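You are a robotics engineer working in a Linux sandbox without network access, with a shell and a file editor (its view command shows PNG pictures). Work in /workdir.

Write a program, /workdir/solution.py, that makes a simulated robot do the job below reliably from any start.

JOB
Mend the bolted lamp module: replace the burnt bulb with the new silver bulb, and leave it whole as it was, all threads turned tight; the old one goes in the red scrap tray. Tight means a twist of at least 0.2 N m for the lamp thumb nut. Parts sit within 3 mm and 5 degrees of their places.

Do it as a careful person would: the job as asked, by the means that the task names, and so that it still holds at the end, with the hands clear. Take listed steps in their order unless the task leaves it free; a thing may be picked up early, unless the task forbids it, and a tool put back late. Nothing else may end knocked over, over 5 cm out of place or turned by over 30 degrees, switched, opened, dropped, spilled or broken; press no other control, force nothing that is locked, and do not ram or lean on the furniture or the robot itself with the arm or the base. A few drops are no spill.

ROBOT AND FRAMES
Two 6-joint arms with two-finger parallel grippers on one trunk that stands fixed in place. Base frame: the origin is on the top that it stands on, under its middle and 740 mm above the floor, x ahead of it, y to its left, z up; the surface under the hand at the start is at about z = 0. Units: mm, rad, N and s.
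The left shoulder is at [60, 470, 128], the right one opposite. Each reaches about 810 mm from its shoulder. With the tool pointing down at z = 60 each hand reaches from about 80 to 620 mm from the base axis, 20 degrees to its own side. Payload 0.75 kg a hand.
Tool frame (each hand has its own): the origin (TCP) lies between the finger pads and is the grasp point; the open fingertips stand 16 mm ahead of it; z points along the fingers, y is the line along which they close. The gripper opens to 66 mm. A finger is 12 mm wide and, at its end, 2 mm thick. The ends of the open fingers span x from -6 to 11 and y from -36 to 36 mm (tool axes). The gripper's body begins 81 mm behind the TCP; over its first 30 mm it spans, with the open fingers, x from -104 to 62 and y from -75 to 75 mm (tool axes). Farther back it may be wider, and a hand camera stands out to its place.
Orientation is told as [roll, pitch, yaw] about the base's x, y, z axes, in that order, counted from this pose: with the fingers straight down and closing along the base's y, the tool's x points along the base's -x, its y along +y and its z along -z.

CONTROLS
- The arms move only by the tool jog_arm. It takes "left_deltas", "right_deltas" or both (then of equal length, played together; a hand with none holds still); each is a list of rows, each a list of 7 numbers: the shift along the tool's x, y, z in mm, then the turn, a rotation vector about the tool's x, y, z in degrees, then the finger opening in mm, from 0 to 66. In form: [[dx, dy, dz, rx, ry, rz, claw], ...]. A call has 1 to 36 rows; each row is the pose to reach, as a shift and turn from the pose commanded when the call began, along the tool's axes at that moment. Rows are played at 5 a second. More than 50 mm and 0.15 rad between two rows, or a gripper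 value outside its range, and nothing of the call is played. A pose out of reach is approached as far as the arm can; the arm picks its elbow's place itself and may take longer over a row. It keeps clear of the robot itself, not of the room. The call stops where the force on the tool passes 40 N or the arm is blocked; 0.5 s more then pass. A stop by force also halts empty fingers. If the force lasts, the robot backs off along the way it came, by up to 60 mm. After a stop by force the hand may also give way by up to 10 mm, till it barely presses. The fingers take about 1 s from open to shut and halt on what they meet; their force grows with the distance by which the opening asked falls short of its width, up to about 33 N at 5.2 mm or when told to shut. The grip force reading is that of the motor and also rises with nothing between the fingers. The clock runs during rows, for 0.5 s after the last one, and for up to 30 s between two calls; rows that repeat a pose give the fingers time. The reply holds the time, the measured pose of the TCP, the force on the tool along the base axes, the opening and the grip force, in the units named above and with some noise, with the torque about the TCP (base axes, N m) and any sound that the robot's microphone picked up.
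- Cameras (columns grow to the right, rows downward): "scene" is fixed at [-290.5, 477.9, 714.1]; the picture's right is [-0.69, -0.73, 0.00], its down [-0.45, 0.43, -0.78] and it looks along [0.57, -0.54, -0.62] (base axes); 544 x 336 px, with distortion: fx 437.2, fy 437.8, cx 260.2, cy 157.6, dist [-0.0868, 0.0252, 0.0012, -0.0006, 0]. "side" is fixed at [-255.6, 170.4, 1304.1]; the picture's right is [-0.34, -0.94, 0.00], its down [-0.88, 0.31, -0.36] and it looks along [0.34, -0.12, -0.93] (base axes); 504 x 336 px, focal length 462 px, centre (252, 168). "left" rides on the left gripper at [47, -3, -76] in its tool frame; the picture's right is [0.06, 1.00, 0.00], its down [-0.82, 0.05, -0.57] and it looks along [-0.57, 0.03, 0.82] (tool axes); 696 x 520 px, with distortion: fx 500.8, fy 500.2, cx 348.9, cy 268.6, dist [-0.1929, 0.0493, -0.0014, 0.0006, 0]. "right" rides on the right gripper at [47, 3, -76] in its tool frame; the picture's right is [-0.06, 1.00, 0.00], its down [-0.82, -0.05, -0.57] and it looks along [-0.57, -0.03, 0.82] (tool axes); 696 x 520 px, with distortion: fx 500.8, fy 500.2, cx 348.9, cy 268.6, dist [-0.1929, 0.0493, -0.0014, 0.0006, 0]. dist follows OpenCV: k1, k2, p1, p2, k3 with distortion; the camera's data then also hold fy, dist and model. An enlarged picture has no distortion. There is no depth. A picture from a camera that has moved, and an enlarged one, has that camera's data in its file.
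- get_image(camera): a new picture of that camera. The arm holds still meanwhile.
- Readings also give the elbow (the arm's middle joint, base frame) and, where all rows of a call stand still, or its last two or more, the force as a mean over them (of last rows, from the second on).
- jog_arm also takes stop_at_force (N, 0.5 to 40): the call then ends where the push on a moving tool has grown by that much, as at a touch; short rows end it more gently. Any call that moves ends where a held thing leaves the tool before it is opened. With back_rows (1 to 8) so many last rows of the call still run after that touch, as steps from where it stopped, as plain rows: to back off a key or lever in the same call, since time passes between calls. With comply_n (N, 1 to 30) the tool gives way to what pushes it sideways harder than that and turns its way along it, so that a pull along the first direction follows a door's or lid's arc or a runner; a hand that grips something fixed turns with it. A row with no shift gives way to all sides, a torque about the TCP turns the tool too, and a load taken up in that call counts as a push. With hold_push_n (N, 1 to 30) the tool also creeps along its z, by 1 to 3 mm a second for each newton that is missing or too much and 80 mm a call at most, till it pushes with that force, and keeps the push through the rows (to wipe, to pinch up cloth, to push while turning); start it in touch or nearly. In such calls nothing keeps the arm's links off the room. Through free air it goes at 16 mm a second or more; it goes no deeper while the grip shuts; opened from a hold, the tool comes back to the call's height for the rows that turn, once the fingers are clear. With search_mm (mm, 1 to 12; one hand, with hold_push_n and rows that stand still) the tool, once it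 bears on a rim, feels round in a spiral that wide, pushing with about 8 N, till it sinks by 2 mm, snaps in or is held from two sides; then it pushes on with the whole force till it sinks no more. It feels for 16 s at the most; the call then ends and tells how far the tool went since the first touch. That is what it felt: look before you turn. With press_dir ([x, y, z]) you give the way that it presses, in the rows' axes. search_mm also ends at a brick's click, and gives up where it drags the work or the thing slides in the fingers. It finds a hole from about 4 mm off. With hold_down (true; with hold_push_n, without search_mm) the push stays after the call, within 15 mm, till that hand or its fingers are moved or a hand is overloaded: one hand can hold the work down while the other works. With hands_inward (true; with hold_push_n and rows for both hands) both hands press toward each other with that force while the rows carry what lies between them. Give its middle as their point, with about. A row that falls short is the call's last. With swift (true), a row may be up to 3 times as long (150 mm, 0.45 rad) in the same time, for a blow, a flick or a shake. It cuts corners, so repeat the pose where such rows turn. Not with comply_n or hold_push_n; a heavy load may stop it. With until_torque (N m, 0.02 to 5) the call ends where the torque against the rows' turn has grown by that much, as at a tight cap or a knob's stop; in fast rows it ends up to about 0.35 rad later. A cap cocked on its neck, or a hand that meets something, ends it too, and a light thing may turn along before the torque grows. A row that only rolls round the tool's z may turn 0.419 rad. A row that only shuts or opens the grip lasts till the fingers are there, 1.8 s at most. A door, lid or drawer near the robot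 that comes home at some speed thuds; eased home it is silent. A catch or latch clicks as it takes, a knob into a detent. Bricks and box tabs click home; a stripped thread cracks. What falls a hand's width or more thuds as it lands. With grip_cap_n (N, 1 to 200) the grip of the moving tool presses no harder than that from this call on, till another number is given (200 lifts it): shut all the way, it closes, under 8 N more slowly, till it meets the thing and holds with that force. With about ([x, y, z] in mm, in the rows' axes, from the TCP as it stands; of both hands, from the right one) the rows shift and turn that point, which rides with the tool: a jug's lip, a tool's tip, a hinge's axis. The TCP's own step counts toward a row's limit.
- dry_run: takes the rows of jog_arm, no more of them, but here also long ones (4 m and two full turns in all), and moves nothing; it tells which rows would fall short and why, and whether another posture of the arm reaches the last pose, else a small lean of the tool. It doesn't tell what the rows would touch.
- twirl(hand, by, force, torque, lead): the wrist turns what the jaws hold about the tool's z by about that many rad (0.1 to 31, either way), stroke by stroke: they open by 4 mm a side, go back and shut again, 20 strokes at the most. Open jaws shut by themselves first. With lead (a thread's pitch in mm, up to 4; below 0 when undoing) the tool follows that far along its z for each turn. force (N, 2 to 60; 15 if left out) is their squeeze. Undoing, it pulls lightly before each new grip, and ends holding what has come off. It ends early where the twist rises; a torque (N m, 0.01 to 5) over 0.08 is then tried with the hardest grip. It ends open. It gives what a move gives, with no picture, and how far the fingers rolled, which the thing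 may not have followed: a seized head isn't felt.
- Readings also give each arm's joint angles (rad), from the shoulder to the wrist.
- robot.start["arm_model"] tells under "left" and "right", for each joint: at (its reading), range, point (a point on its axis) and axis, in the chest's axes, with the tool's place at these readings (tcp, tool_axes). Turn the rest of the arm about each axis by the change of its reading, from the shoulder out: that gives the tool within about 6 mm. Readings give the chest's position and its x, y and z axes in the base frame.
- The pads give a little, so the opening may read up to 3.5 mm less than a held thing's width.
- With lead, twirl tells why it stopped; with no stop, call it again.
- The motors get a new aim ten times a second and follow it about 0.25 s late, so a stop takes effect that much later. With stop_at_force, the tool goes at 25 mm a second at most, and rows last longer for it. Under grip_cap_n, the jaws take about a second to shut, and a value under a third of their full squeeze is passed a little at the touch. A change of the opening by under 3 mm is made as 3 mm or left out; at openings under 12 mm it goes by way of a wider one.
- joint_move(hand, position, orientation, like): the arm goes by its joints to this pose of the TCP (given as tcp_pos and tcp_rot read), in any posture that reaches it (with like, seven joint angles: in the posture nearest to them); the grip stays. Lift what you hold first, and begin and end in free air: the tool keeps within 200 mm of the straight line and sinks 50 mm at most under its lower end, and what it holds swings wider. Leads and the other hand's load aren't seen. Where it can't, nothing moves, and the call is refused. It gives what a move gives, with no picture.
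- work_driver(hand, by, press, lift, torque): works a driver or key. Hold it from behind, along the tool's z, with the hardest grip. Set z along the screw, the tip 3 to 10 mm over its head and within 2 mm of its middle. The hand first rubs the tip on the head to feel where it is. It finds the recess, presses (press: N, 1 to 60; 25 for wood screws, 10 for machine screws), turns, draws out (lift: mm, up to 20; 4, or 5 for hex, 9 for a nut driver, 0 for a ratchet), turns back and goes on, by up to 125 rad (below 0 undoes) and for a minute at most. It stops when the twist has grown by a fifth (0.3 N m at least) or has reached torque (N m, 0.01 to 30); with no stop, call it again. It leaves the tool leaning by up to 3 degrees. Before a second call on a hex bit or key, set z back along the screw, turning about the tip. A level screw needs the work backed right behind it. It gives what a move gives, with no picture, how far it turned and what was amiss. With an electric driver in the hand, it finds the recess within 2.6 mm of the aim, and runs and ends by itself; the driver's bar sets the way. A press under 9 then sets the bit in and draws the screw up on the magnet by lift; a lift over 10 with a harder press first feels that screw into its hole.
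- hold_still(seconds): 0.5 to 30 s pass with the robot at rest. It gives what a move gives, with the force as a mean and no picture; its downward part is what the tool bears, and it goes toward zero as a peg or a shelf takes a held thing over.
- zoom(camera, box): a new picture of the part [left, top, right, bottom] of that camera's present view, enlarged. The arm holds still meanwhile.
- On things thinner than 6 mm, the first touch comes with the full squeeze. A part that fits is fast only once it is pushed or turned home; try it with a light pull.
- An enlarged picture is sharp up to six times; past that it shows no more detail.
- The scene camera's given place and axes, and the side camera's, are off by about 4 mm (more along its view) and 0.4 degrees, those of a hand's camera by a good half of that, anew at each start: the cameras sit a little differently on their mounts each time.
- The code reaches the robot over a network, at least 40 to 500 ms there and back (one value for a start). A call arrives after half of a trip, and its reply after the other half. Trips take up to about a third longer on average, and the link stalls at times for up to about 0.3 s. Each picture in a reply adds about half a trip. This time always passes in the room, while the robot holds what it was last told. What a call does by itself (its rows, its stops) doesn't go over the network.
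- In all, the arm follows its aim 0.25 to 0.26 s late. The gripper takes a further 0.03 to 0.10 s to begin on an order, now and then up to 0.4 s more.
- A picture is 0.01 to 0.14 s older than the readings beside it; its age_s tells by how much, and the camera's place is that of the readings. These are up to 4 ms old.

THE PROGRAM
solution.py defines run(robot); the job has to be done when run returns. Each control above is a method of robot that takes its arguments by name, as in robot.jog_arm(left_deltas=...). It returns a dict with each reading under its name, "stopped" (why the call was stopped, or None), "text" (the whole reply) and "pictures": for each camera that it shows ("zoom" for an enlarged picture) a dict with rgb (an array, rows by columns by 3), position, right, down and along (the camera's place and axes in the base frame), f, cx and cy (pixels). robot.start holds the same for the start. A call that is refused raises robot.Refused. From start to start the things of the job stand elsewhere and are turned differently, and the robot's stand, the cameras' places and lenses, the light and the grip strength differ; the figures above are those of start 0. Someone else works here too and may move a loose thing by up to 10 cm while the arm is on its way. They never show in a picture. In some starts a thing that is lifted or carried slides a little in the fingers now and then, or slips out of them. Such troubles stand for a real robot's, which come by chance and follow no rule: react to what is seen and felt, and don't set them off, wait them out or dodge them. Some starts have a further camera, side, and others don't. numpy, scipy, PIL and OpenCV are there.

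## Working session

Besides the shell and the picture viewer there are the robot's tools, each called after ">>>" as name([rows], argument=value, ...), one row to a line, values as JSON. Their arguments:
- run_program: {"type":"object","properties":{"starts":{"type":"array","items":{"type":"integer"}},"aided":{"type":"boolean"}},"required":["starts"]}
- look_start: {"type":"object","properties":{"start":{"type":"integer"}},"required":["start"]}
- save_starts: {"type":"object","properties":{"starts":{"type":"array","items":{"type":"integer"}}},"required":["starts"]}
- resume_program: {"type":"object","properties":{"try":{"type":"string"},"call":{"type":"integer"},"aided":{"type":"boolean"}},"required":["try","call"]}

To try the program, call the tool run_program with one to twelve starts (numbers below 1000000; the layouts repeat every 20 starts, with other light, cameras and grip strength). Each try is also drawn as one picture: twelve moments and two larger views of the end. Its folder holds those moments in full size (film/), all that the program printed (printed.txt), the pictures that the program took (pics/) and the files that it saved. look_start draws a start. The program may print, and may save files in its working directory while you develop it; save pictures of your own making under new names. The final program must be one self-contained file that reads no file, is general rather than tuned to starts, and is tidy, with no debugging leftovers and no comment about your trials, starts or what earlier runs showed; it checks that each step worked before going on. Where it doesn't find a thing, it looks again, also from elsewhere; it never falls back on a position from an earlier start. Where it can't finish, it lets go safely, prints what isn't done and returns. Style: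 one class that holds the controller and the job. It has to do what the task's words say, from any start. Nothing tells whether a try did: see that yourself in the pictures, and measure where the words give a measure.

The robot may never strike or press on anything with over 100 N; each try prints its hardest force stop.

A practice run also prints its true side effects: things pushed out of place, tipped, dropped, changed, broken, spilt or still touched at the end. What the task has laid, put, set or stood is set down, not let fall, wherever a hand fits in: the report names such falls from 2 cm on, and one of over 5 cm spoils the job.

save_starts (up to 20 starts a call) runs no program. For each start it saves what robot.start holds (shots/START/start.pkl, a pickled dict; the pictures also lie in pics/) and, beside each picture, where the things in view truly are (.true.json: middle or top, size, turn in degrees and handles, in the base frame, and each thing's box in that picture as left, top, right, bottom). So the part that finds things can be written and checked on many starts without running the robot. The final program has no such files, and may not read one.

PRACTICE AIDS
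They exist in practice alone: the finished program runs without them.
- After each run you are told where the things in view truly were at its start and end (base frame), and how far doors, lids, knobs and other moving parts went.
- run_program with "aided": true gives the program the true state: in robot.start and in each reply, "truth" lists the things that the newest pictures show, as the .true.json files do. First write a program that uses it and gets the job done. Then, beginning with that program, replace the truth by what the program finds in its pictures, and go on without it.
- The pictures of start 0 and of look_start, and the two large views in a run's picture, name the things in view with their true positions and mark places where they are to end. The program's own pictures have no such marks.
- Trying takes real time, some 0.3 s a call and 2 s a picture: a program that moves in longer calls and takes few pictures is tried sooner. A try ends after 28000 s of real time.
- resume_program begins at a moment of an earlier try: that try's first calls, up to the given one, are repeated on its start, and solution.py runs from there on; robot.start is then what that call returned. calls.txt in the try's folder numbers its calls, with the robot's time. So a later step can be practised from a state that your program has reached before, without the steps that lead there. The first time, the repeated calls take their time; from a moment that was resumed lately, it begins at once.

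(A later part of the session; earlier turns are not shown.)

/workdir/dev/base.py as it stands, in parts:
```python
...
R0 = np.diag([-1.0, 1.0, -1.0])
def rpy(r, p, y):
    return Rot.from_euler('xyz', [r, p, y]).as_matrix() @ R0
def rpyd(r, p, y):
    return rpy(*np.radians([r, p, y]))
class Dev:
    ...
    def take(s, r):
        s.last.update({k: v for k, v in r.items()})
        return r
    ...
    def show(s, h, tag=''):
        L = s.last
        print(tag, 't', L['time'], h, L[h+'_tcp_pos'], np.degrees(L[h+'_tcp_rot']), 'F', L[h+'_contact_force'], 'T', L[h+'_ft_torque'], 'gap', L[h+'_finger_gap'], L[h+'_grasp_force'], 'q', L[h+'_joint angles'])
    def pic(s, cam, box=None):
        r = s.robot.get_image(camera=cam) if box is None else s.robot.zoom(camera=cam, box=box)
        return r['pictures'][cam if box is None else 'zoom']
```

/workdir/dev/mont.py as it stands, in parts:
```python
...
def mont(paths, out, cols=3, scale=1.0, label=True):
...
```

View /workdir/view/a.png

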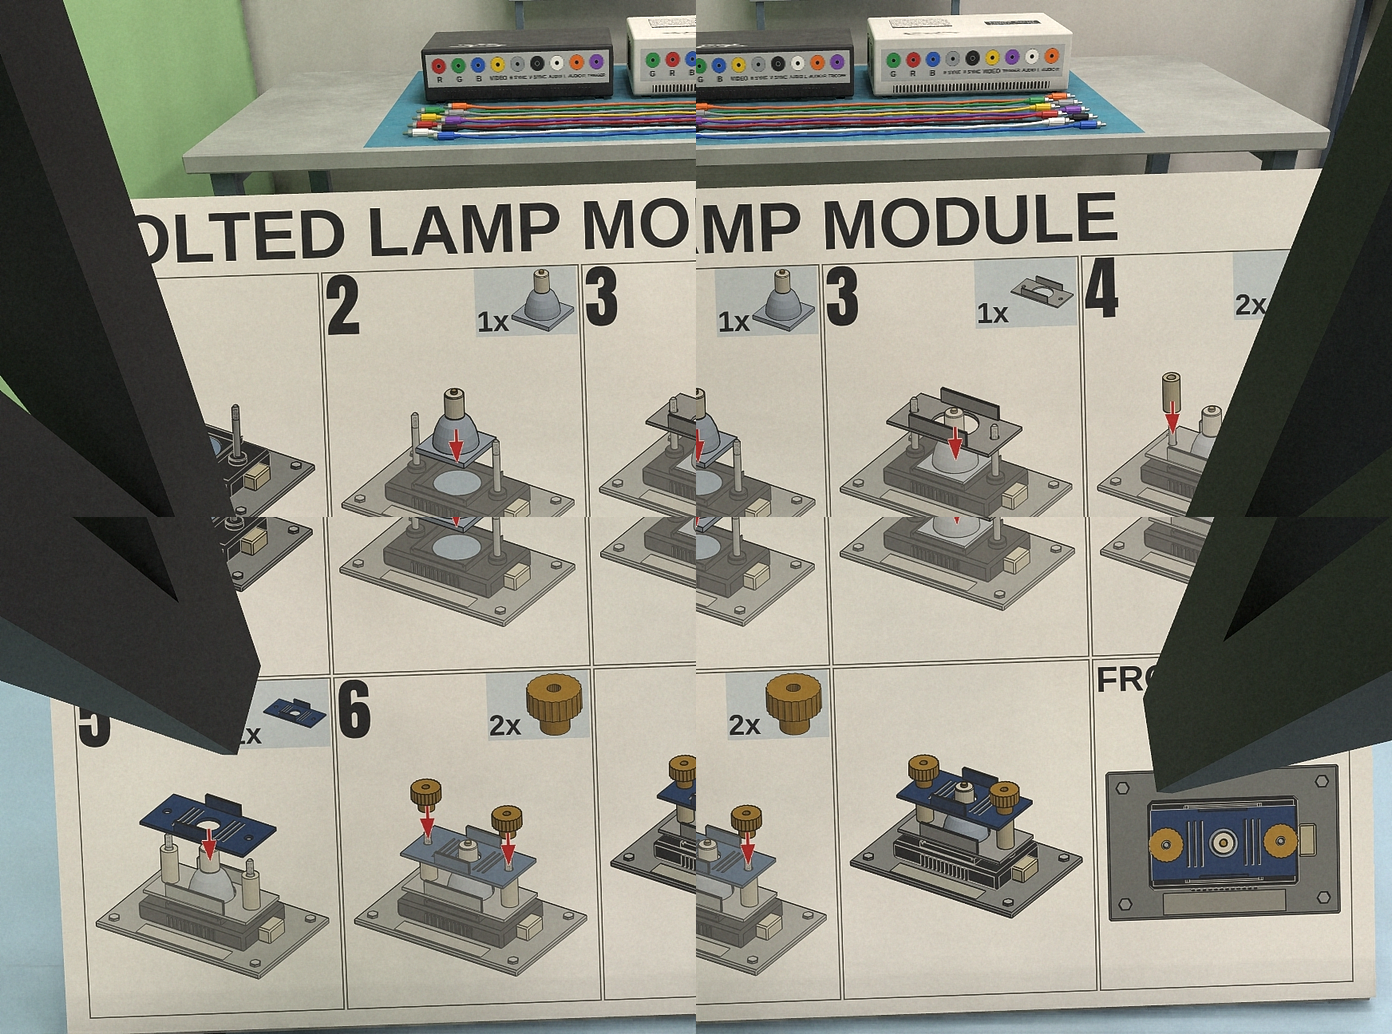

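View /workdir/view/b.png

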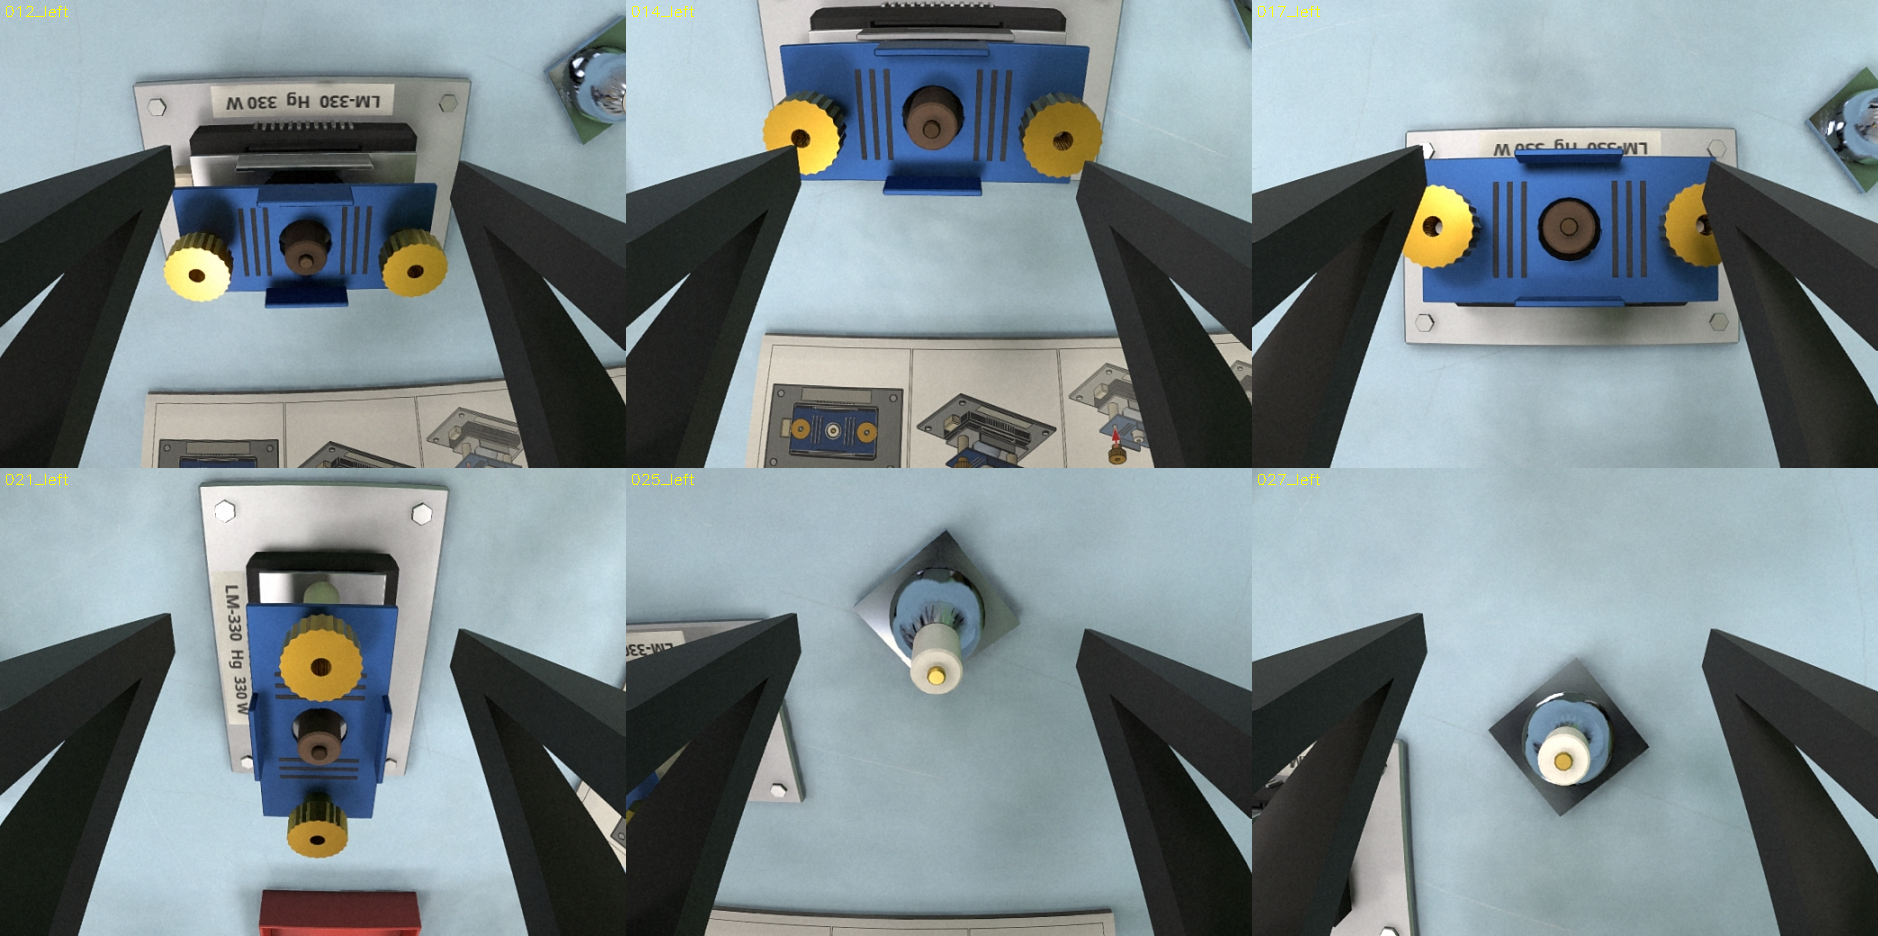

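View /workdir/runs/003_start0/pics/031_left.png

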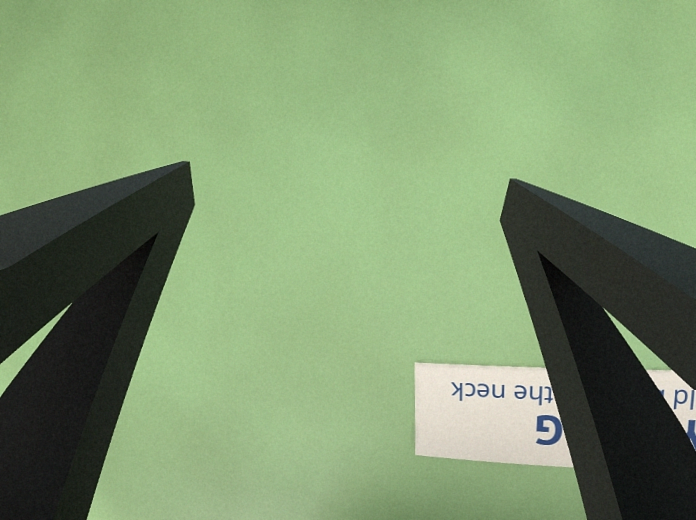

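```bash
cd /workdir; cat >> dev/base.py <<'EOF'
    # --- with a tracked command
    def sync(s, h, p, R):
        e = Rot.from_matrix(R @ R0.T).as_euler('xyz')
        r = s.take(s.robot.joint_move(hand=h, position=[float(v) for v in p], orientation=[float(v) for v in e]))
        if not hasattr(s, 'cmd'): s.cmd = {}
        s.cmd[h] = (np.array(p, float), R.copy())
        s.rec(h, 'sync')
        return r
    def rec(s, h, tag, pic=None):
        s.log.append(dict(h=h, tag=tag, cmd=s.cmd[h], pic=pic, **{k: v for k, v in s.last.items() if k not in ('pictures', 'text', 'arm_model')}))
    def go(s, h, p, R=None, step=30, rstep=7, grip=None, hold=1, tag='', pic=False, **kw):
        p0, Rc = s.cmd[h]
        R = Rc if R is None else R
        d = Rc.T @ (np.asarray(p, float) - p0)
        w = Rot.from_matrix(Rc.T @ R).as_rotvec(degrees=True)
        n = int(max(1, np.ceil(np.linalg.norm(d)/step), np.ceil(np.linalg.norm(w)/rstep)))
        if grip is not None: s.grip[h] = grip
        rows = [[*(d*k/n), *(w*k/n), s.grip[h]] for k in range(1, n+1)]
        rows += [rows[-1]]*hold
        r = s.take(s.robot.jog_arm(**{h+'_deltas': [[float(v) for v in r] for r in rows]}, **kw))
        if r['stopped']: print('STOP', r['stopped'])
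        s.cmd[h] = (np.array(p, float), R.copy())
        s.rec(h, tag, s.pic(h) if pic else None)
        return r
    def save(s):
        pickle.dump(dict(log=s.log, arm=s.robot.start.get('arm_model')), open('log.pkl', 'wb'))
EOF
cat > dev/e2.py <<'EOF'
def run(robot):
    d = Dev(robot)
    h='left'
    rng=np.random.default_rng(0)
    d.sync('right', [275,-300,250], rpyd(0,0,0))
    r=d.sync(h, [220,80,200], rpyd(0,0,0)); print(r['text'])
    for k in range(3):
        d.take(robot.hold_still(seconds=2)); d.rec(h,'hold'); d.show(h)
    c=np.array([200,50,150.])
    d.go(h,c,tag='c',pic=True)
    for ax in range(3):
        for v in [2,4,6,8,10,12,10,8,6,4,2,0,-2,-4,-6,-8,-10,-12,-8,-4,0]:
            d.go(h,c+np.eye(3)[ax]*v,tag='lin%d'%ax,hold=0,pic=(v in(12,0,-12)))
    for k in range(45):
        yaw=rng.uniform(-70,70)
        R=rpyd(rng.uniform(-8,8),rng.uniform(-8,15),yaw)
        z=rng.uniform(130,200)
        p=np.array([250,50,0])+np.array([-np.cos(np.radians(yaw)),-np.sin(np.radians(yaw)),0])*(z-100)*0.6+[rng.uniform(-15,15),rng.uniform(-25,25),z]
        d.go(h,p,R,tag='rnd',pic=True)
    d.save()
EOF
cat dev/base.py dev/e2.py > solution.py
```

```text
(no output)
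```

>>> run_program(starts=[0])

```text
start 0: the program ran to its end; ended at 193 s after 172 calls; force stops 0; side effects: none; picture: runs/004_start0/film.png
truly, at the start (base frame, mm): new silver bulb middle [193.0, 210.0, 28.0], turned -50.0 degrees; bulb clamp middle [250.0, 50.0, 39.0], turned -90.0 degrees; heat shield middle [250.0, 50.0, 72.0], turned -90.0 degrees; spacer sleeve middle [250.0, 92.0, 49.0], turned -90.0 degrees; spacer sleeve middle [250.0, 8.0, 49.0], turned -90.0 degrees; lamp thumb nut middle [250.0, 92.0, 79.0], turned -90.0 degrees; lamp thumb nut middle [250.0, 8.0, 79.0], turned -90.0 degrees; burnt bulb middle [250.0, 50.0, 52.0], turned -90.0 degrees; red scrap tray top [270.0, -240.0, 4.0], turned -90.0 degrees; lamp module leaflet middle [522.0, 135.0, 133.0], turned -89.0 degrees; red scrap tray middle [270.0, -240.0, 18.0], turned -90.0 degrees
truly, at the end (base frame, mm): new silver bulb middle [193.0, 210.0, 28.0], turned -50.0 degrees; bulb clamp middle [250.0, 50.0, 39.0], turned -90.0 degrees; heat shield middle [250.0, 50.0, 72.0], turned -90.0 degrees; spacer sleeve middle [250.0, 92.0, 49.0], turned -90.0 degrees; lamp thumb nut middle [250.0, 92.0, 79.0], turned -90.0 degrees; lamp thumb nut middle [250.0, 8.0, 79.0], turned -90.0 degrees; burnt bulb middle [250.0, 50.0, 52.0], turned -90.0 degrees; red scrap tray top [270.0, -240.0, 4.0], turned -90.0 degrees; red scrap tray middle [270.0, -240.0, 18.0], turned -90.0 degrees; lamp module leaflet middle [522.0, 135.0, 133.0], turned -89.0 degrees
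time: 3.1
left_tcp_pos: [219.9, 84.2, 195.6]
left_tcp_rot: [0.018, 0.004, -0.002]
left_contact_force: [-5.1, 13.1, -3.6]
left_ft_torque: [0.31, 0.12, 0.0]
left_finger_gap: 66.0
left_grasp_force: 0.0
left_joint angles: [1.18, 0.213, 0.0, 1.403, -0.003, 1.545, 1.176]
left_elbow: [105.9, 357.9, 408.9]
right_tcp_pos: [276.3, -297.8, 243.8]
right_tcp_rot: [-0.017, 0.021, 0.0]
right_contact_force: [7.2, 7.9, 6.2]
right_ft_torque: [-0.16, 0.27, -0.03]
right_finger_gap: 66.0
right_grasp_force: 0.1
right_joint angles: [0.674, -0.255, 0.0, 1.791, 0.0, 1.632, 0.672]
right_elbow: [45.9, -481.1, 432.9]
chest position: [0.0, -0.1, 128.0]
chest axes: [[1.0, 0.0, 0.0], [0.0, 1.0, 0.0], [0.0, 0.0, 1.0]]
 t 5.7 left [219.3, 83.2, 195.2] [ 0.92  0.23 -0.11] F [-4.0, 11.4, -2.9] T [0.25, 0.17, -0.03] gap 66.0 0.1 q [1.182, 0.215, 0.0, 1.401, -0.003, 1.543, 1.178]
 t 8.4 left [219.4, 82.7, 195.4] [ 0.92  0.11 -0.17] F [-2.9, 9.2, -1.7] T [0.23, 0.13, -0.03] gap 66.0 0.1 q [1.182, 0.215, 0.0, 1.4, -0.003, 1.541, 1.178]
 t 11.0 left [219.5, 82.2, 195.6] [ 0.8   0.11 -0.23] F [-3.0, 7.3, -1.0] T [0.18, 0.1, -0.01] gap 66.0 0.1 q [1.183, 0.216, 0.0, 1.398, -0.003, 1.541, 1.178]
```

```bash
cd /workdir; ls runs/*; 
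```

```text
runs/002_start2:
calls.txt
film
film.png
pics
printed.txt
solution.py

runs/003_start0:
calls.txt
film
film.png
pics
printed.txt
solution.py

runs/004_start0:
calls.txt
film
film.png
log.pkl
pics
printed.txt
solution.py
```

```bash
cd /workdir; cat > dev/kin.py <<'EOF'
import numpy as np
from scipy.spatial.transform import Rotation as Rot
IDX=[0,1,3,4,5,6]
class Kin:
    def __init__(s, m, chest=(0,0,128.)):
        s.at=np.array(m['at'])[IDX]; s.pt=np.array(m['point'])[IDX]+chest; s.ax=np.array(m['axis'])[IDX]
        s.ax/=np.linalg.norm(s.ax,axis=1)[:,None]
        s.tcp=np.array(m['tcp'])+chest; U,_,V=np.linalg.svd(np.array(m['tool_axes']).T); s.R=U@V
    def fk(s,q,jac=False):
        R=np.eye(3); t=np.zeros(3); P=[]; A=[]
        for i in range(6):
            P.append(R@s.pt[i]+t); A.append(R@s.ax[i])
            Ri=Rot.from_rotvec(s.ax[i]*(q[i]-s.at[i])).as_matrix()
            t=t+R@(s.pt[i]-Ri@s.pt[i]); R=R@Ri
        p=R@s.tcp+t
        if not jac: return p,R@s.R
        P=np.array(P);A=np.array(A)
        return p,R@s.R,np.vstack([np.cross(A,p-P).T,A.T])
    def ik(s,p,R,q):
        q=np.array(q,float)
        for _ in range(30):
            p1,R1,J=s.fk(q,True)
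            e=np.r_[p-p1,Rot.from_matrix(R@R1.T).as_rotvec()]
            dq=np.linalg.solve(J,e); q+=dq*min(1,0.3/max(1e-9,abs(dq).max()))
            if abs(dq).max()<1e-7: break
        return q
EOF
cat > dev/an1.py <<'EOF'
import sys; sys.path.insert(0,'dev')
from base import *; from kin import *
np.set_printoptions(precision=1, suppress=True, linewidth=200)
D=pickle.load(open(sys.argv[1],'rb'))
K=Kin(D['arm']['left'])
prev=None
for e in D['log']:
    if e['h']!='left': continue
    q=np.array(e['left_joint angles'])[IDX]
    p,R,J=K.fk(q,True)
    pm=np.array(e['left_tcp_pos']); Rm=rpy(*e['left_tcp_rot'])
    qm=K.ik(pm,Rm,q); qc=K.ik(*e['cmd'],q)
    J[:3]/=1000
    tau=J.T@np.r_[e['left_contact_force'],e['left_ft_torque']]
    if prev is None: prev=(qc,q)
    print(f"{e['tag']:5s}",e['cmd'][0],pm,'fkerr',pm-p,'dqc',(qc-prev[0])*1000,'lag',(qc-qm)*1000,'tau',np.round(tau*10))
    prev=(qc,q)
EOF
python3 dev/an1.py runs/004_start0/log.pkl | sed 's/  */ /g' | awk 'NR<=26 || (NR>47 && NR<95)'
```

```text
sync [220. 80. 200.] [219.9 84.2 195.6] fkerr [0.2 0. 0.2] dqc [0. 0. 0. 0. 0. 0.] lag [ 2.1 0.5 -15.4 3.2 -3.2 4. ] tau [-1. 9. 44. -1. 31. -0.]
hold [220. 80. 200.] [219.3 83.2 195.2] fkerr [0. 0.2 0.1] dqc [ 0. 0. -0. 0. 0. 0.] lag [ 0.2 -0.8 -15. 2.4 -0.5 2.1] tau [-2. 7. 37. -1. 27. -0.]
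hold [220. 80. 200.] [219.4 82.7 195.4] fkerr [-0.1 0.3 -0. ] dqc [ 0. -0. 0. 0. 0. -0.] lag [ -0.9 -1.9 -12.7 4.3 -0.9 2. ] tau [-3. 3. 28. -1. 22. -0.]
hold [220. 80. 200.] [219.5 82.2 195.6] fkerr [ 0.2 0.4 -0. ] dqc [-0. -0. 0. -0. -0. 0.] lag [ -0.8 -2.4 -11.4 3.5 0.1 3.1] tau [ 0. 1. 22. 0. 18. -0.]
c [200. 50. 150.] [201.1 51.1 149.9] fkerr [-0.1 0.1 -0.3] dqc [ 67.6 90. 37.1 0. -127.1 67.5] lag [ 2.1 -2.2 3. 2.3 -7.4 5.8] tau [ -6. -23. -17. -4. 1. -1.]
lin0 [202. 50. 150.] [201.2 51.1 148.8] fkerr [ 0. 0.1 -0.2] dqc [-4.3 2.2 -3.3 -0. 1.1 -4.3] lag [-1.4 -2.5 -0.4 1. -6.3 2.5] tau [ 0. -13. 0. -1. 9. -0.]
lin0 [204. 50. 150.] [202.4 51.4 147.3] fkerr [-0. 0. 0.1] dqc [-4.3 2.2 -3.3 -0. 1.1 -4.3] lag [-3.3 -3.4 -4.1 2. -4.5 -1.6] tau [-1. -2. 19. -1. 16. 0.]
lin0 [206. 50. 150.] [203.9 51.9 146.5] fkerr [-0.2 -0. -0.3] dqc [-4.3 2.2 -3.4 -0. 1.1 -4.3] lag [-3.6 -1.9 -9.1 1.1 -1.4 -1.7] tau [ 6. -3. 17. 2. 16. 0.]
lin0 [208. 50. 150.] [206. 52.5 145.9] fkerr [-0.2 -0.1 -0. ] dqc [-4.2 2.3 -3.4 -0. 1.1 -4.2] lag [-3.5 -2.9 -9.5 2.5 -3.6 -1.9] tau [ 2. 5. 38. 1. 26. 0.]
lin0 [210. 50. 150.] [207.4 52.8 144.8] fkerr [0.2 0.2 0.4] dqc [-4.2 2.3 -3.5 -0. 1.2 -4.2] lag [ -4. -3.6 -12.2 1.3 -2.8 -2.2] tau [ 4. 12. 44. 1. 27. 0.]
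lin0 [212. 50. 150.] [209.9 51.9 144.5] fkerr [ 0.1 -0. -0.4] dqc [-4.2 2.3 -3.5 -0. 1.2 -4.2] lag [ -4.2 -5.5 -10.4 2.6 -0.2 -2.5] tau [ 1. 12. 45. -0. 27. 1.]
lin0 [210. 50. 150.] [210. 51.8 144.6] fkerr [ 0.2 0.1 -0.6] dqc [ 4.2 -2.3 3.5 0. -1.2 4.2] lag [ 0.2 -8.2 -5.9 2.6 -1.9 1.8] tau [ 2. 0. 22. 0. 17. 1.]
lin0 [208. 50. 150.] [210. 51.7 144.5] fkerr [0.1 0. 0.2] dqc [ 4.2 -2.3 3.5 0. -1.2 4.2] lag [ 4.4 -10.9 -2.2 2.6 -2.9 6. ] tau [ -2. -15. -13. -2. -0. -0.]
lin0 [206. 50. 150.] [207.6 51.1 144.2] fkerr [-0.2 0.2 -0.1] dqc [ 4.2 -2.3 3.4 0. -1.1 4.2] lag [ 3.1 -12.5 -0.8 2.6 -2.8 6.7] tau [-6. -6. -3. -4. 1. -0.]
lin0 [204. 50. 150.] [205.8 51. 143.5] fkerr [-0. -0. 0.1] dqc [ 4.3 -2.2 3.4 0. -1.1 4.3] lag [ 4. -15.2 0.8 1.3 -4.3 7.8] tau [ -3. -12. -25. -2. -12. -0.]
lin0 [202. 50. 150.] [203.5 51.4 141.7] fkerr [ 0. 0.3 -0.2] dqc [ 4.3 -2.2 3.3 0. -1.1 4.3] lag [ 4.1 -17. -2.6 0.3 -2.5 8.1] tau [ 3. -14. -28. 0. -12. -1.]
lin0 [200. 50. 150.] [201.1 50.7 141.6] fkerr [-0.1 -0.2 0.3] dqc [ 4.3 -2.2 3.3 0. -1.1 4.3] lag [ 2.5 -20.2 1.8 0.8 -5.6 4.5] tau [ -5. -15. -30. -3. -13. -0.]
lin0 [198. 50. 150.] [198.8 50.9 140.5] fkerr [-0.1 0.1 0.3] dqc [ 4.3 -2.2 3.2 0. -1.1 4.3] lag [ 1.9 -20.6 -1.5 1. -3. 3.9] tau [ 2. -12. -31. 0. -15. -0.]
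lin0 [196. 50. 150.] [197.1 50.5 140.1] fkerr [-0.1 0.1 0.2] dqc [ 4.3 -2.1 3.2 0. -1. 4.3] lag [ 2.1 -23.7 1.9 1.5 -5.1 3.9] tau [ -1. -11. -31. -1. -16. -0.]
lin0 [194. 50. 150.] [195.1 51.2 138.7] fkerr [-0.5 0.2 -0. ] dqc [ 4.3 -2.1 3.1 0. -1. 4.3] lag [ 2.9 -25.3 -0.5 0.7 -5.4 4.9] tau [ 0. -8. -34. -1. -19. -0.]
lin0 [192. 50. 150.] [193.7 51. 138.1] fkerr [-0.1 0.2 0.3] dqc [ 4.3 -2.1 3.1 0. -1. 4.3] lag [ 4.1 -27. -0.1 0.6 -4.2 6.1] tau [ -1. -10. -36. -1. -20. -0.]
lin0 [190. 50. 150.] [191.4 51.3 136.6] fkerr [ 0.1 -0.1 0.5] dqc [ 4.3 -2. 3. 0. -1. 4.3] lag [ 3.9 -30.3 -0.3 0.1 -6. 8. ] tau [ 0. -8. -38. -1. -22. -1.]
lin0 [188. 50. 150.] [189.7 51. 136.2] fkerr [ 0. 0.2 -0.5] dqc [ 4.4 -2. 3. 0. -1. 4.4] lag [ 4.4 -31.8 0.5 -0. -5.4 8.6] tau [ -5. -9. -39. -3. -22. -0.]
lin0 [192. 50. 150.] [190.2 51.4 136. ] fkerr [-0.1 -0.1 -0.1] dqc [-8.7 4. -6. -0. 2. -8.7] lag [ -2.9 -27.2 -7.1 -0. -2.4 -0.8] tau [ 4. 12. 4. 2. -3. 1.]
lin0 [196. 50. 150.] [193.9 51.9 136.6] fkerr [ 0.5 -0.1 -0.1] dqc [-8.6 4.2 -6.2 -0. 2. -8.6] lag [ -2.8 -22.2 -12.4 -0.9 1.7 -0.5] tau [ 6. 22. 31. 2. 10. 1.]
lin0 [200. 50. 150.] [197.8 51.8 138.4] fkerr [ 0.1 0.3 -0.3] dqc [-8.6 4.3 -6.4 -0. 2.1 -8.6] lag [ -3.3 -17.5 -13.2 -0.4 3.2 -1.1] tau [ 4. 19. 36. 2. 15. 1.]
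lin2 [200. 50. 152.] [198.6 49.5 132.8] fkerr [-0.7 -0.2 -0.1] dqc [ 0. -1.1 -5.2 -0. 6.2 0. ] lag [ -3.3 -42. -2.1 -0. -0.2 -1. ] tau [ 2. 7. -32. 1. -29. 1.]
lin2 [200. 50. 154.] [198.7 50.3 133.2] fkerr [-0.4 0.1 0.2] dqc [ 0. -1. -5.2 -0. 6.2 0. ] lag [ -2.9 -41.5 -8.3 0.6 3.6 -0.6] tau [ 1. 23. 6. 0. -10. 0.]
lin2 [200. 50. 156.] [198.3 51. 133.8] fkerr [-0.5 0. -0.1] dqc [ 0. -1. -5.3 -0. 6.3 0. ] lag [ -3.2 -41.6 -13. 0.6 5.3 -0.9] tau [ 5. 28. 14. 2. -6. 0.]
lin2 [200. 50. 158.] [198.6 50.8 136.3] fkerr [-0.5 0.5 -0.2] dqc [ 0. -0.9 -5.3 -0. 6.3 0. ] lag [ -2.7 -41.9 -10.9 0.6 3.4 -0.5] tau [-2. 32. 20. -1. -4. 0.]
lin2 [200. 50. 160.] [198.9 50.8 137.7] fkerr [-0.1 0.3 -0.9] dqc [ 0. -0.9 -5.4 -0. 6.3 0. ] lag [ -2.4 -43.5 -10.4 1.3 2.7 -0.2] tau [ 2. 31. 18. 0. -5. 0.]
lin2 [200. 50. 162.] [198.7 50.7 139.7] fkerr [-0.2 -0.1 -0.4] dqc [ 0. -0.9 -5.4 -0. 6.3 0. ] lag [ -2.9 -43.3 -10.8 1.2 2.8 -0.7] tau [ 4. 31. 15. 2. -7. 0.]
lin2 [200. 50. 160.] [198.6 50.9 140.2] fkerr [-0.3 0.1 0.1] dqc [-0. 0.9 5.4 0. -6.3 -0. ] lag [ -2.9 -41.3 -5.3 1.2 -4.6 -0.7] tau [ 5. 11. -22. 2. -21. 0.]
lin2 [200. 50. 158.] [199.2 50.3 140.3] fkerr [-0. 0.4 -0.2] dqc [-0. 0.9 5.4 0. -6.3 -0. ] lag [ -1.8 -39.5 -0.9 0.7 -5.8 0.4] tau [ 5. 2. -41. 2. -30. 1.]
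lin2 [200. 50. 156.] [199.4 49.7 139.4] fkerr [0.1 0.2 0.1] dqc [-0. 0.9 5.3 0. -6.3 -0. ] lag [ -1.2 -38.6 1.7 -0.7 -5.4 -0.8] tau [ -0. -8. -44. -1. -27. -0.]
lin2 [200. 50. 154.] [199.4 49.6 138.6] fkerr [-0.4 0.2 0.2] dqc [-0. 1. 5.3 0. -6.3 -0. ] lag [ -1.8 -36.7 2.9 0.6 -6. -1.7] tau [ 3. -6. -43. 1. -27. 0.]
lin2 [200. 50. 152.] [199.5 49.9 137. ] fkerr [-0.1 -0.3 0.7] dqc [-0. 1. 5.2 0. -6.2 -0. ] lag [ -1.4 -35.8 2.9 0.6 -6.9 -1.3] tau [ -2. -2. -39. -0. -26. 0.]
lin2 [200. 50. 150.] [199.5 49.5 136.1] fkerr [-0.2 -0.3 0.1] dqc [-0. 1.1 5.2 0. -6.2 -0. ] lag [ -1.3 -34.7 4.9 -0.4 -7.2 -1. ] tau [ 5. -7. -41. 2. -25. -0.]
lin2 [200. 50. 148.] [199.1 50.4 133.6] fkerr [-0.5 0.3 -0.1] dqc [-0. 1.1 5.1 0. -6.2 -0. ] lag [ -1.8 -33.2 0.9 0.3 -6.6 -1.6] tau [ 2. -9. -42. 1. -25. 0.]
lin2 [200. 50. 146.] [199.1 50.3 132.4] fkerr [-0.5 0.2 -0.1] dqc [-0. 1.1 5. 0. -6.2 -0. ] lag [ -1.6 -31.9 1.7 -0.4 -6.8 -1.3] tau [ 1. -6. -39. 1. -24. -0.]
lin2 [200. 50. 144.] [199.1 50.3 131. ] fkerr [-0.5 0.1 -0. ] dqc [-0. 1.2 5. 0. -6.2 -0. ] lag [ -2.1 -30. 0.8 0.9 -5.3 -2.1] tau [ -1. -8. -40. -1. -23. -0.]
lin2 [200. 50. 142.] [199.2 50.5 129.5] fkerr [-0.3 0.2 -0. ] dqc [-0. 1.2 4.9 0. -6.2 -0. ] lag [ -1.5 -28. -0.5 0.3 -4.1 -1.4] tau [ 3. -6. -33. 2. -20. 0.]
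lin2 [200. 50. 140.] [199.5 50.3 128.6] fkerr [-0.1 0.1 0.3] dqc [-0. 1.3 4.9 0. -6.1 -0. ] lag [ -0.4 -27.9 3.2 -1. -7.2 -0.1] tau [ 2. -9. -37. 1. -20. 0.]
lin2 [200. 50. 138.] [199.3 50.6 127.2] fkerr [-0.2 0.1 -0.6] dqc [-0. 1.3 4.8 0. -6.1 -0. ] lag [ -1.2 -24.7 0.4 0.3 -5.1 -1.1] tau [ 3. -9. -34. 1. -18. 0.]
lin2 [200. 50. 142.] [199.2 51.4 127. ] fkerr [ 0. 0. -0.2] dqc [ 0. -2.6 -9.7 -0. 12.3 0. ] lag [ -0.4 -27.2 -10.3 -0.7 4.5 -0.1] tau [ 2. 15. 6. 0. -5. 0.]
lin2 [200. 50. 146.] [198.8 52.5 128.8] fkerr [-0. 0.1 0.1] dqc [ 0. -2.4 -9.9 -0. 12.3 0. ] lag [ -1.2 -29.7 -14.1 0.9 3. -1.1] tau [ 1. 27. 25. 0. 2. 0.]
lin2 [200. 50. 150.] [199. 52. 132.1] fkerr [-0. 0.2 -0.4] dqc [ 0. -2.3 -10.1 -0. 12.4 0. ] lag [ -0.4 -32.4 -12.2 -0.6 2.3 -0. ] tau [-4. 22. 20. -2. 1. 0.]
rnd [241.7 64.5 131.2] [240.3 64.9 113.4] fkerr [-0.3 0.3 -0.2] dqc [ -45.4 -28.2 112.6 -126.7 -151. 319.6] lag [ 0.3 -40.8 1.8 -7.2 -5.6 6.1] tau [ 4. -5. -47. 0. -30. 0.]
rnd [204.1 10.4 195.5] [206.4 11.9 189.6] fkerr [ 0.1 -0.1 -0.6] dqc [ 32.8 229.2 -577.9 201.4 484.5 -63.2] lag [ 2.9 -1.8 -16.7 6.5 9.9 2.5] tau [ 1. 21. 53. -2. 35. 0.]
rnd [244.6 32.6 142.3] [243.3 32.7 122.4] fkerr [-0. -0.5 0.4] dqc [ -99.3 -209.5 517.8 13.5 -560.3 489.4] lag [ -1.4 -42.6 1.3 -2.5 -5.7 5.3] tau [ 1. -2. -50. 2. -34. -0.]
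rnd [234.6 68.3 138.7] [235.1 69.6 120.8] fkerr [-0.1 0.3 -0.3] dqc [ 53.7 -72.8 110.5 -158.8 34.2 -1274.4] lag [ 3.5 -38.2 -3.7 -3.2 -0.3 -3.8] tau [ -1. -0. -44. -1. -29. 0.]
rnd [198.7 41.1 198.7] [198.3 42.4 193.2] fkerr [ 0.1 -0.3 0.5] dqc [ -48. 90.7 -316.8 333.1 342.8 706.2] lag [-2.5 -5.9 -8.4 6.8 0. 0.3] tau [13. 10. 42. -1. 27. 0.]
rnd [207.5 19. 180.5] [207.9 21.2 174.9] fkerr [-0.4 -0.3 -0.4] dqc [ 149.7 85.1 -90.1 -352.2 -16.1 326.4] lag [ 4. -5.2 -10.2 -4.4 -0.4 8.1] tau [-6. 10. 45. 0. 31. -0.]
rnd [219.1 42.2 155. ] [218. 43.5 149.8] fkerr [-0.2 0.1 0.2] dqc [-147.7 100.5 -57.7 251.5 175. -647.1] lag [ -3.1 -3.2 -13.1 4.6 6. -6.1] tau [ 9. 12. 46. -1. 30. 1.]
rnd [187.9 43.5 192.3] [189.4 42.2 174.1] fkerr [-0.3 -0. 0.3] dqc [ 125.4 -231.1 214. -141.1 -229.4 394.1] lag [ 4.4 -39.5 -2.1 -4.5 -0.3 5.9] tau [ -3. -4. -48. -0. -34. -0.]
rnd [246.5 51.8 146.8] [244. 52.7 141.3] fkerr [ 0.4 0.2 -0.2] dqc [ -91.3 232.4 -197.4 -85.2 198.3 -1347.3] lag [ -2.9 -2.7 -14.9 -3.5 7. -4.7] tau [ 1. 12. 46. 3. 30. 0.]
rnd [194.5 47.7 185.7] [196.8 47. 168. ] fkerr [ 0.4 -0. 0.4] dqc [ 40. -238.9 231.9 161.4 -224.7 659.8] lag [ 3.8 -42.6 4. 1.2 -8.3 5.4] tau [ -7. -5. -52. -2. -35. -0.]
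rnd [202.7 68.4 170.6] [203.5 67.8 154.5] fkerr [-0.4 0. -0.2] dqc [ 30.6 -106.8 202.6 -141.8 -178.7 209.1] lag [ 5.9 -41.3 5.6 -10.3 -10. 8.9] tau [ -1. -1. -43. 0. -29. 1.]
rnd [237.2 86.4 137.4] [235.1 88.7 133.2] fkerr [0.2 0. 0.1] dqc [ -60.5 129.6 -71.7 -64.7 129.7 -547.3] lag [ -0.5 -0.2 -14.2 -4.5 4.1 -1.2] tau [ 3. 8. 35. 5. 19. 0.]
rnd [218.1 80. 159.8] [218.3 81.8 154.9] fkerr [-0.2 0.1 -0.7] dqc [ 2. 37.3 -129.9 98.2 171.1 567.8] lag [ 0.9 -6.5 -8. 2.3 0.3 5.8] tau [ 0. 8. 41. -0. 24. -0.]
rnd [233.1 29.7 164.8] [233.9 30. 155.3] fkerr [ 0.2 -0.1 0.2] dqc [ -45.8 3.8 -20.1 135.7 -234.9 1180.9] lag [ 1.9 -20.3 0.5 -0.2 -3.9 5.3] tau [ 2. -19. -32. 3. -14. -1.]
rnd [182.5 73.3 195.2] [184. 72. 175.4] fkerr [ 0.1 0.1 -0.2] dqc [ 83.1 -40.3 -42.1 -34.6 325.5 -1204. ] lag [ 3. -40.5 -10.4 -1.4 7.7 -5. ] tau [ -5. 18. -2. -1. -15. 0.]
rnd [237.2 25.9 190.5] [236.2 26. 184.5] fkerr [-0.3 -0.1 0.4] dqc [ -27.7 313.9 -484.9 -113.2 223.3 1229.5] lag [-1.1 -7.1 -9.4 -1.9 3.1 4.4] tau [-1. 25. 54. 1. 37. -1.]
rnd [215.1 76.4 187.6] [216.3 75.3 169.4] fkerr [-0.4 0.1 -0.1] dqc [ 17.6 -195.5 343. -26.5 -82.5 -1909. ] lag [ 4.3 -39.3 -5.3 -5.3 2.9 -3.5] tau [ 2. 2. -45. 1. -36. 0.]
rnd [218.2 44.2 167.7] [219.4 44.7 161.7] fkerr [0.2 0.2 0.1] dqc [ -8.7 25.4 9.5 62.9 -163.1 1610.1] lag [ 3.6 -15. 2.4 -1.8 -5.5 5.7] tau [ -4. -15. -20. -1. -5. -0.]
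rnd [248.3 43.1 132. ] [247.3 43.1 130.2] fkerr [ 0.3 0.2 -0. ] dqc [ -28.9 49.9 39.1 -72.3 -99.4 -1891.1] lag [ -0.6 -8.7 7.5 -3. -10.9 -3.6] tau [ 1. -19. -7. 1. 6. 0.]
rnd [243.5 16.1 134.6] [242.9 16.8 112.1] fkerr [0.2 0.1 0.1] dqc [ -87.3 -27.2 48.5 293.9 -160.4 1627.4] lag [ -2.6 -43.5 -3.7 5.7 1.9 7.1] tau [ -5. -1. -46. 2. -35. -1.]
rnd [204.1 52.5 169.4] [205.9 53. 147.5] fkerr [-0.5 -0.2 0.3] dqc [ 61.1 -45.3 -41.5 -47.2 279. -904.8] lag [ 5. -43.3 -10.2 -1.9 5.1 1.6] tau [ -1. 27. 9. -1. -11. 0.]
rnd [235. 28.2 150.2] [235.3 30.7 145.1] fkerr [ 0.1 0.2 -0.1] dqc [ 88.7 4.4 41.3 -305.7 -220. 1419.7] lag [ 4.3 -4.2 -10. -4.9 0.5 5.8] tau [-6. 15. 48. 1. 30. 0.]
rnd [233.8 32.1 158.9] [233.1 34. 153.5] fkerr [ 0.5 0.1 -0.2] dqc [ -43.3 10.3 -49.8 102.4 74. -243.2] lag [ -0.6 -3.2 -13.3 1.5 3.8 -1.3] tau [ 3. 13. 50. 1. 32. 0.]
rnd [241.8 -6.4 171.6] [240.4 -4.1 165.6] fkerr [-0.6 -0.2 -0.1] dqc [ -7.3 68.9 -151.2 51.4 -25. 357.4] lag [-2.3 -6.7 -7.7 3.6 -7.1 0.2] tau [ 1. 14. 46. -1. 36. -1.]
rnd [196.3 78.4 187.6] [197.4 77.1 171.2] fkerr [ 0.1 0.3 -0.4] dqc [ 120.9 -270. 366.6 -197. 32.2 -1213.9] lag [ 3.1 -39.7 0.4 -2.7 -2.5 -3.7] tau [ 4. 0. -43. -1. -30. 0.]
rnd [226.7 102.4 175.7] [226.1 101.3 160.8] fkerr [ 0.3 -0. 0.1] dqc [ -190.8 -127.9 208. 207.9 -229.7 -1187.6] lag [ -6.3 -36.4 -0.3 8.1 -2.8 -3.6] tau [ -2. 1. -43. -0. -28. 0.]
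```

```bash
cd /workdir; cat > dev/grid.py <<'EOF'
import cv2, sys, numpy as np
def grid(path, box, s, step=20):
    im=cv2.imread(path) if isinstance(path,str) else path
    x0,y0,x1,y1=box
    c=cv2.resize(im[y0:y1,x0:x1],None,fx=s,fy=s,interpolation=cv2.INTER_CUBIC)
    for x in range((x0+step-1)//step*step,x1,step):
        X=int((x-x0+.5)*s); cv2.line(c,(X,0),(X,6),(0,0,255),1); cv2.putText(c,str(x),(X-10,16),0,0.35,(0,0,255),1)
        for y in range((y0+step-1)//step*step,y1,step):
            Y=int((y-y0+.5)*s); cv2.circle(c,(X,Y),1,(0,0,255),-1)
    for y in range((y0+step-1)//step*step,y1,step):
        Y=int((y-y0+.5)*s); cv2.putText(c,str(y),(0,Y+4),0,0.35,(0,0,255),1)
    return c
EOF
python3 - <<'EOF'
import sys; sys.path.insert(0,'dev')
from grid import *; from mont import mont
P='runs/003_start0/pics/'
mont([grid(P+'012_left.png',(140,70,540,360),2.5),grid(P+'021_left.png',(200,0,520,450),2.5)],'view/a.png',2)
EOF
```

```text
(no output)
```

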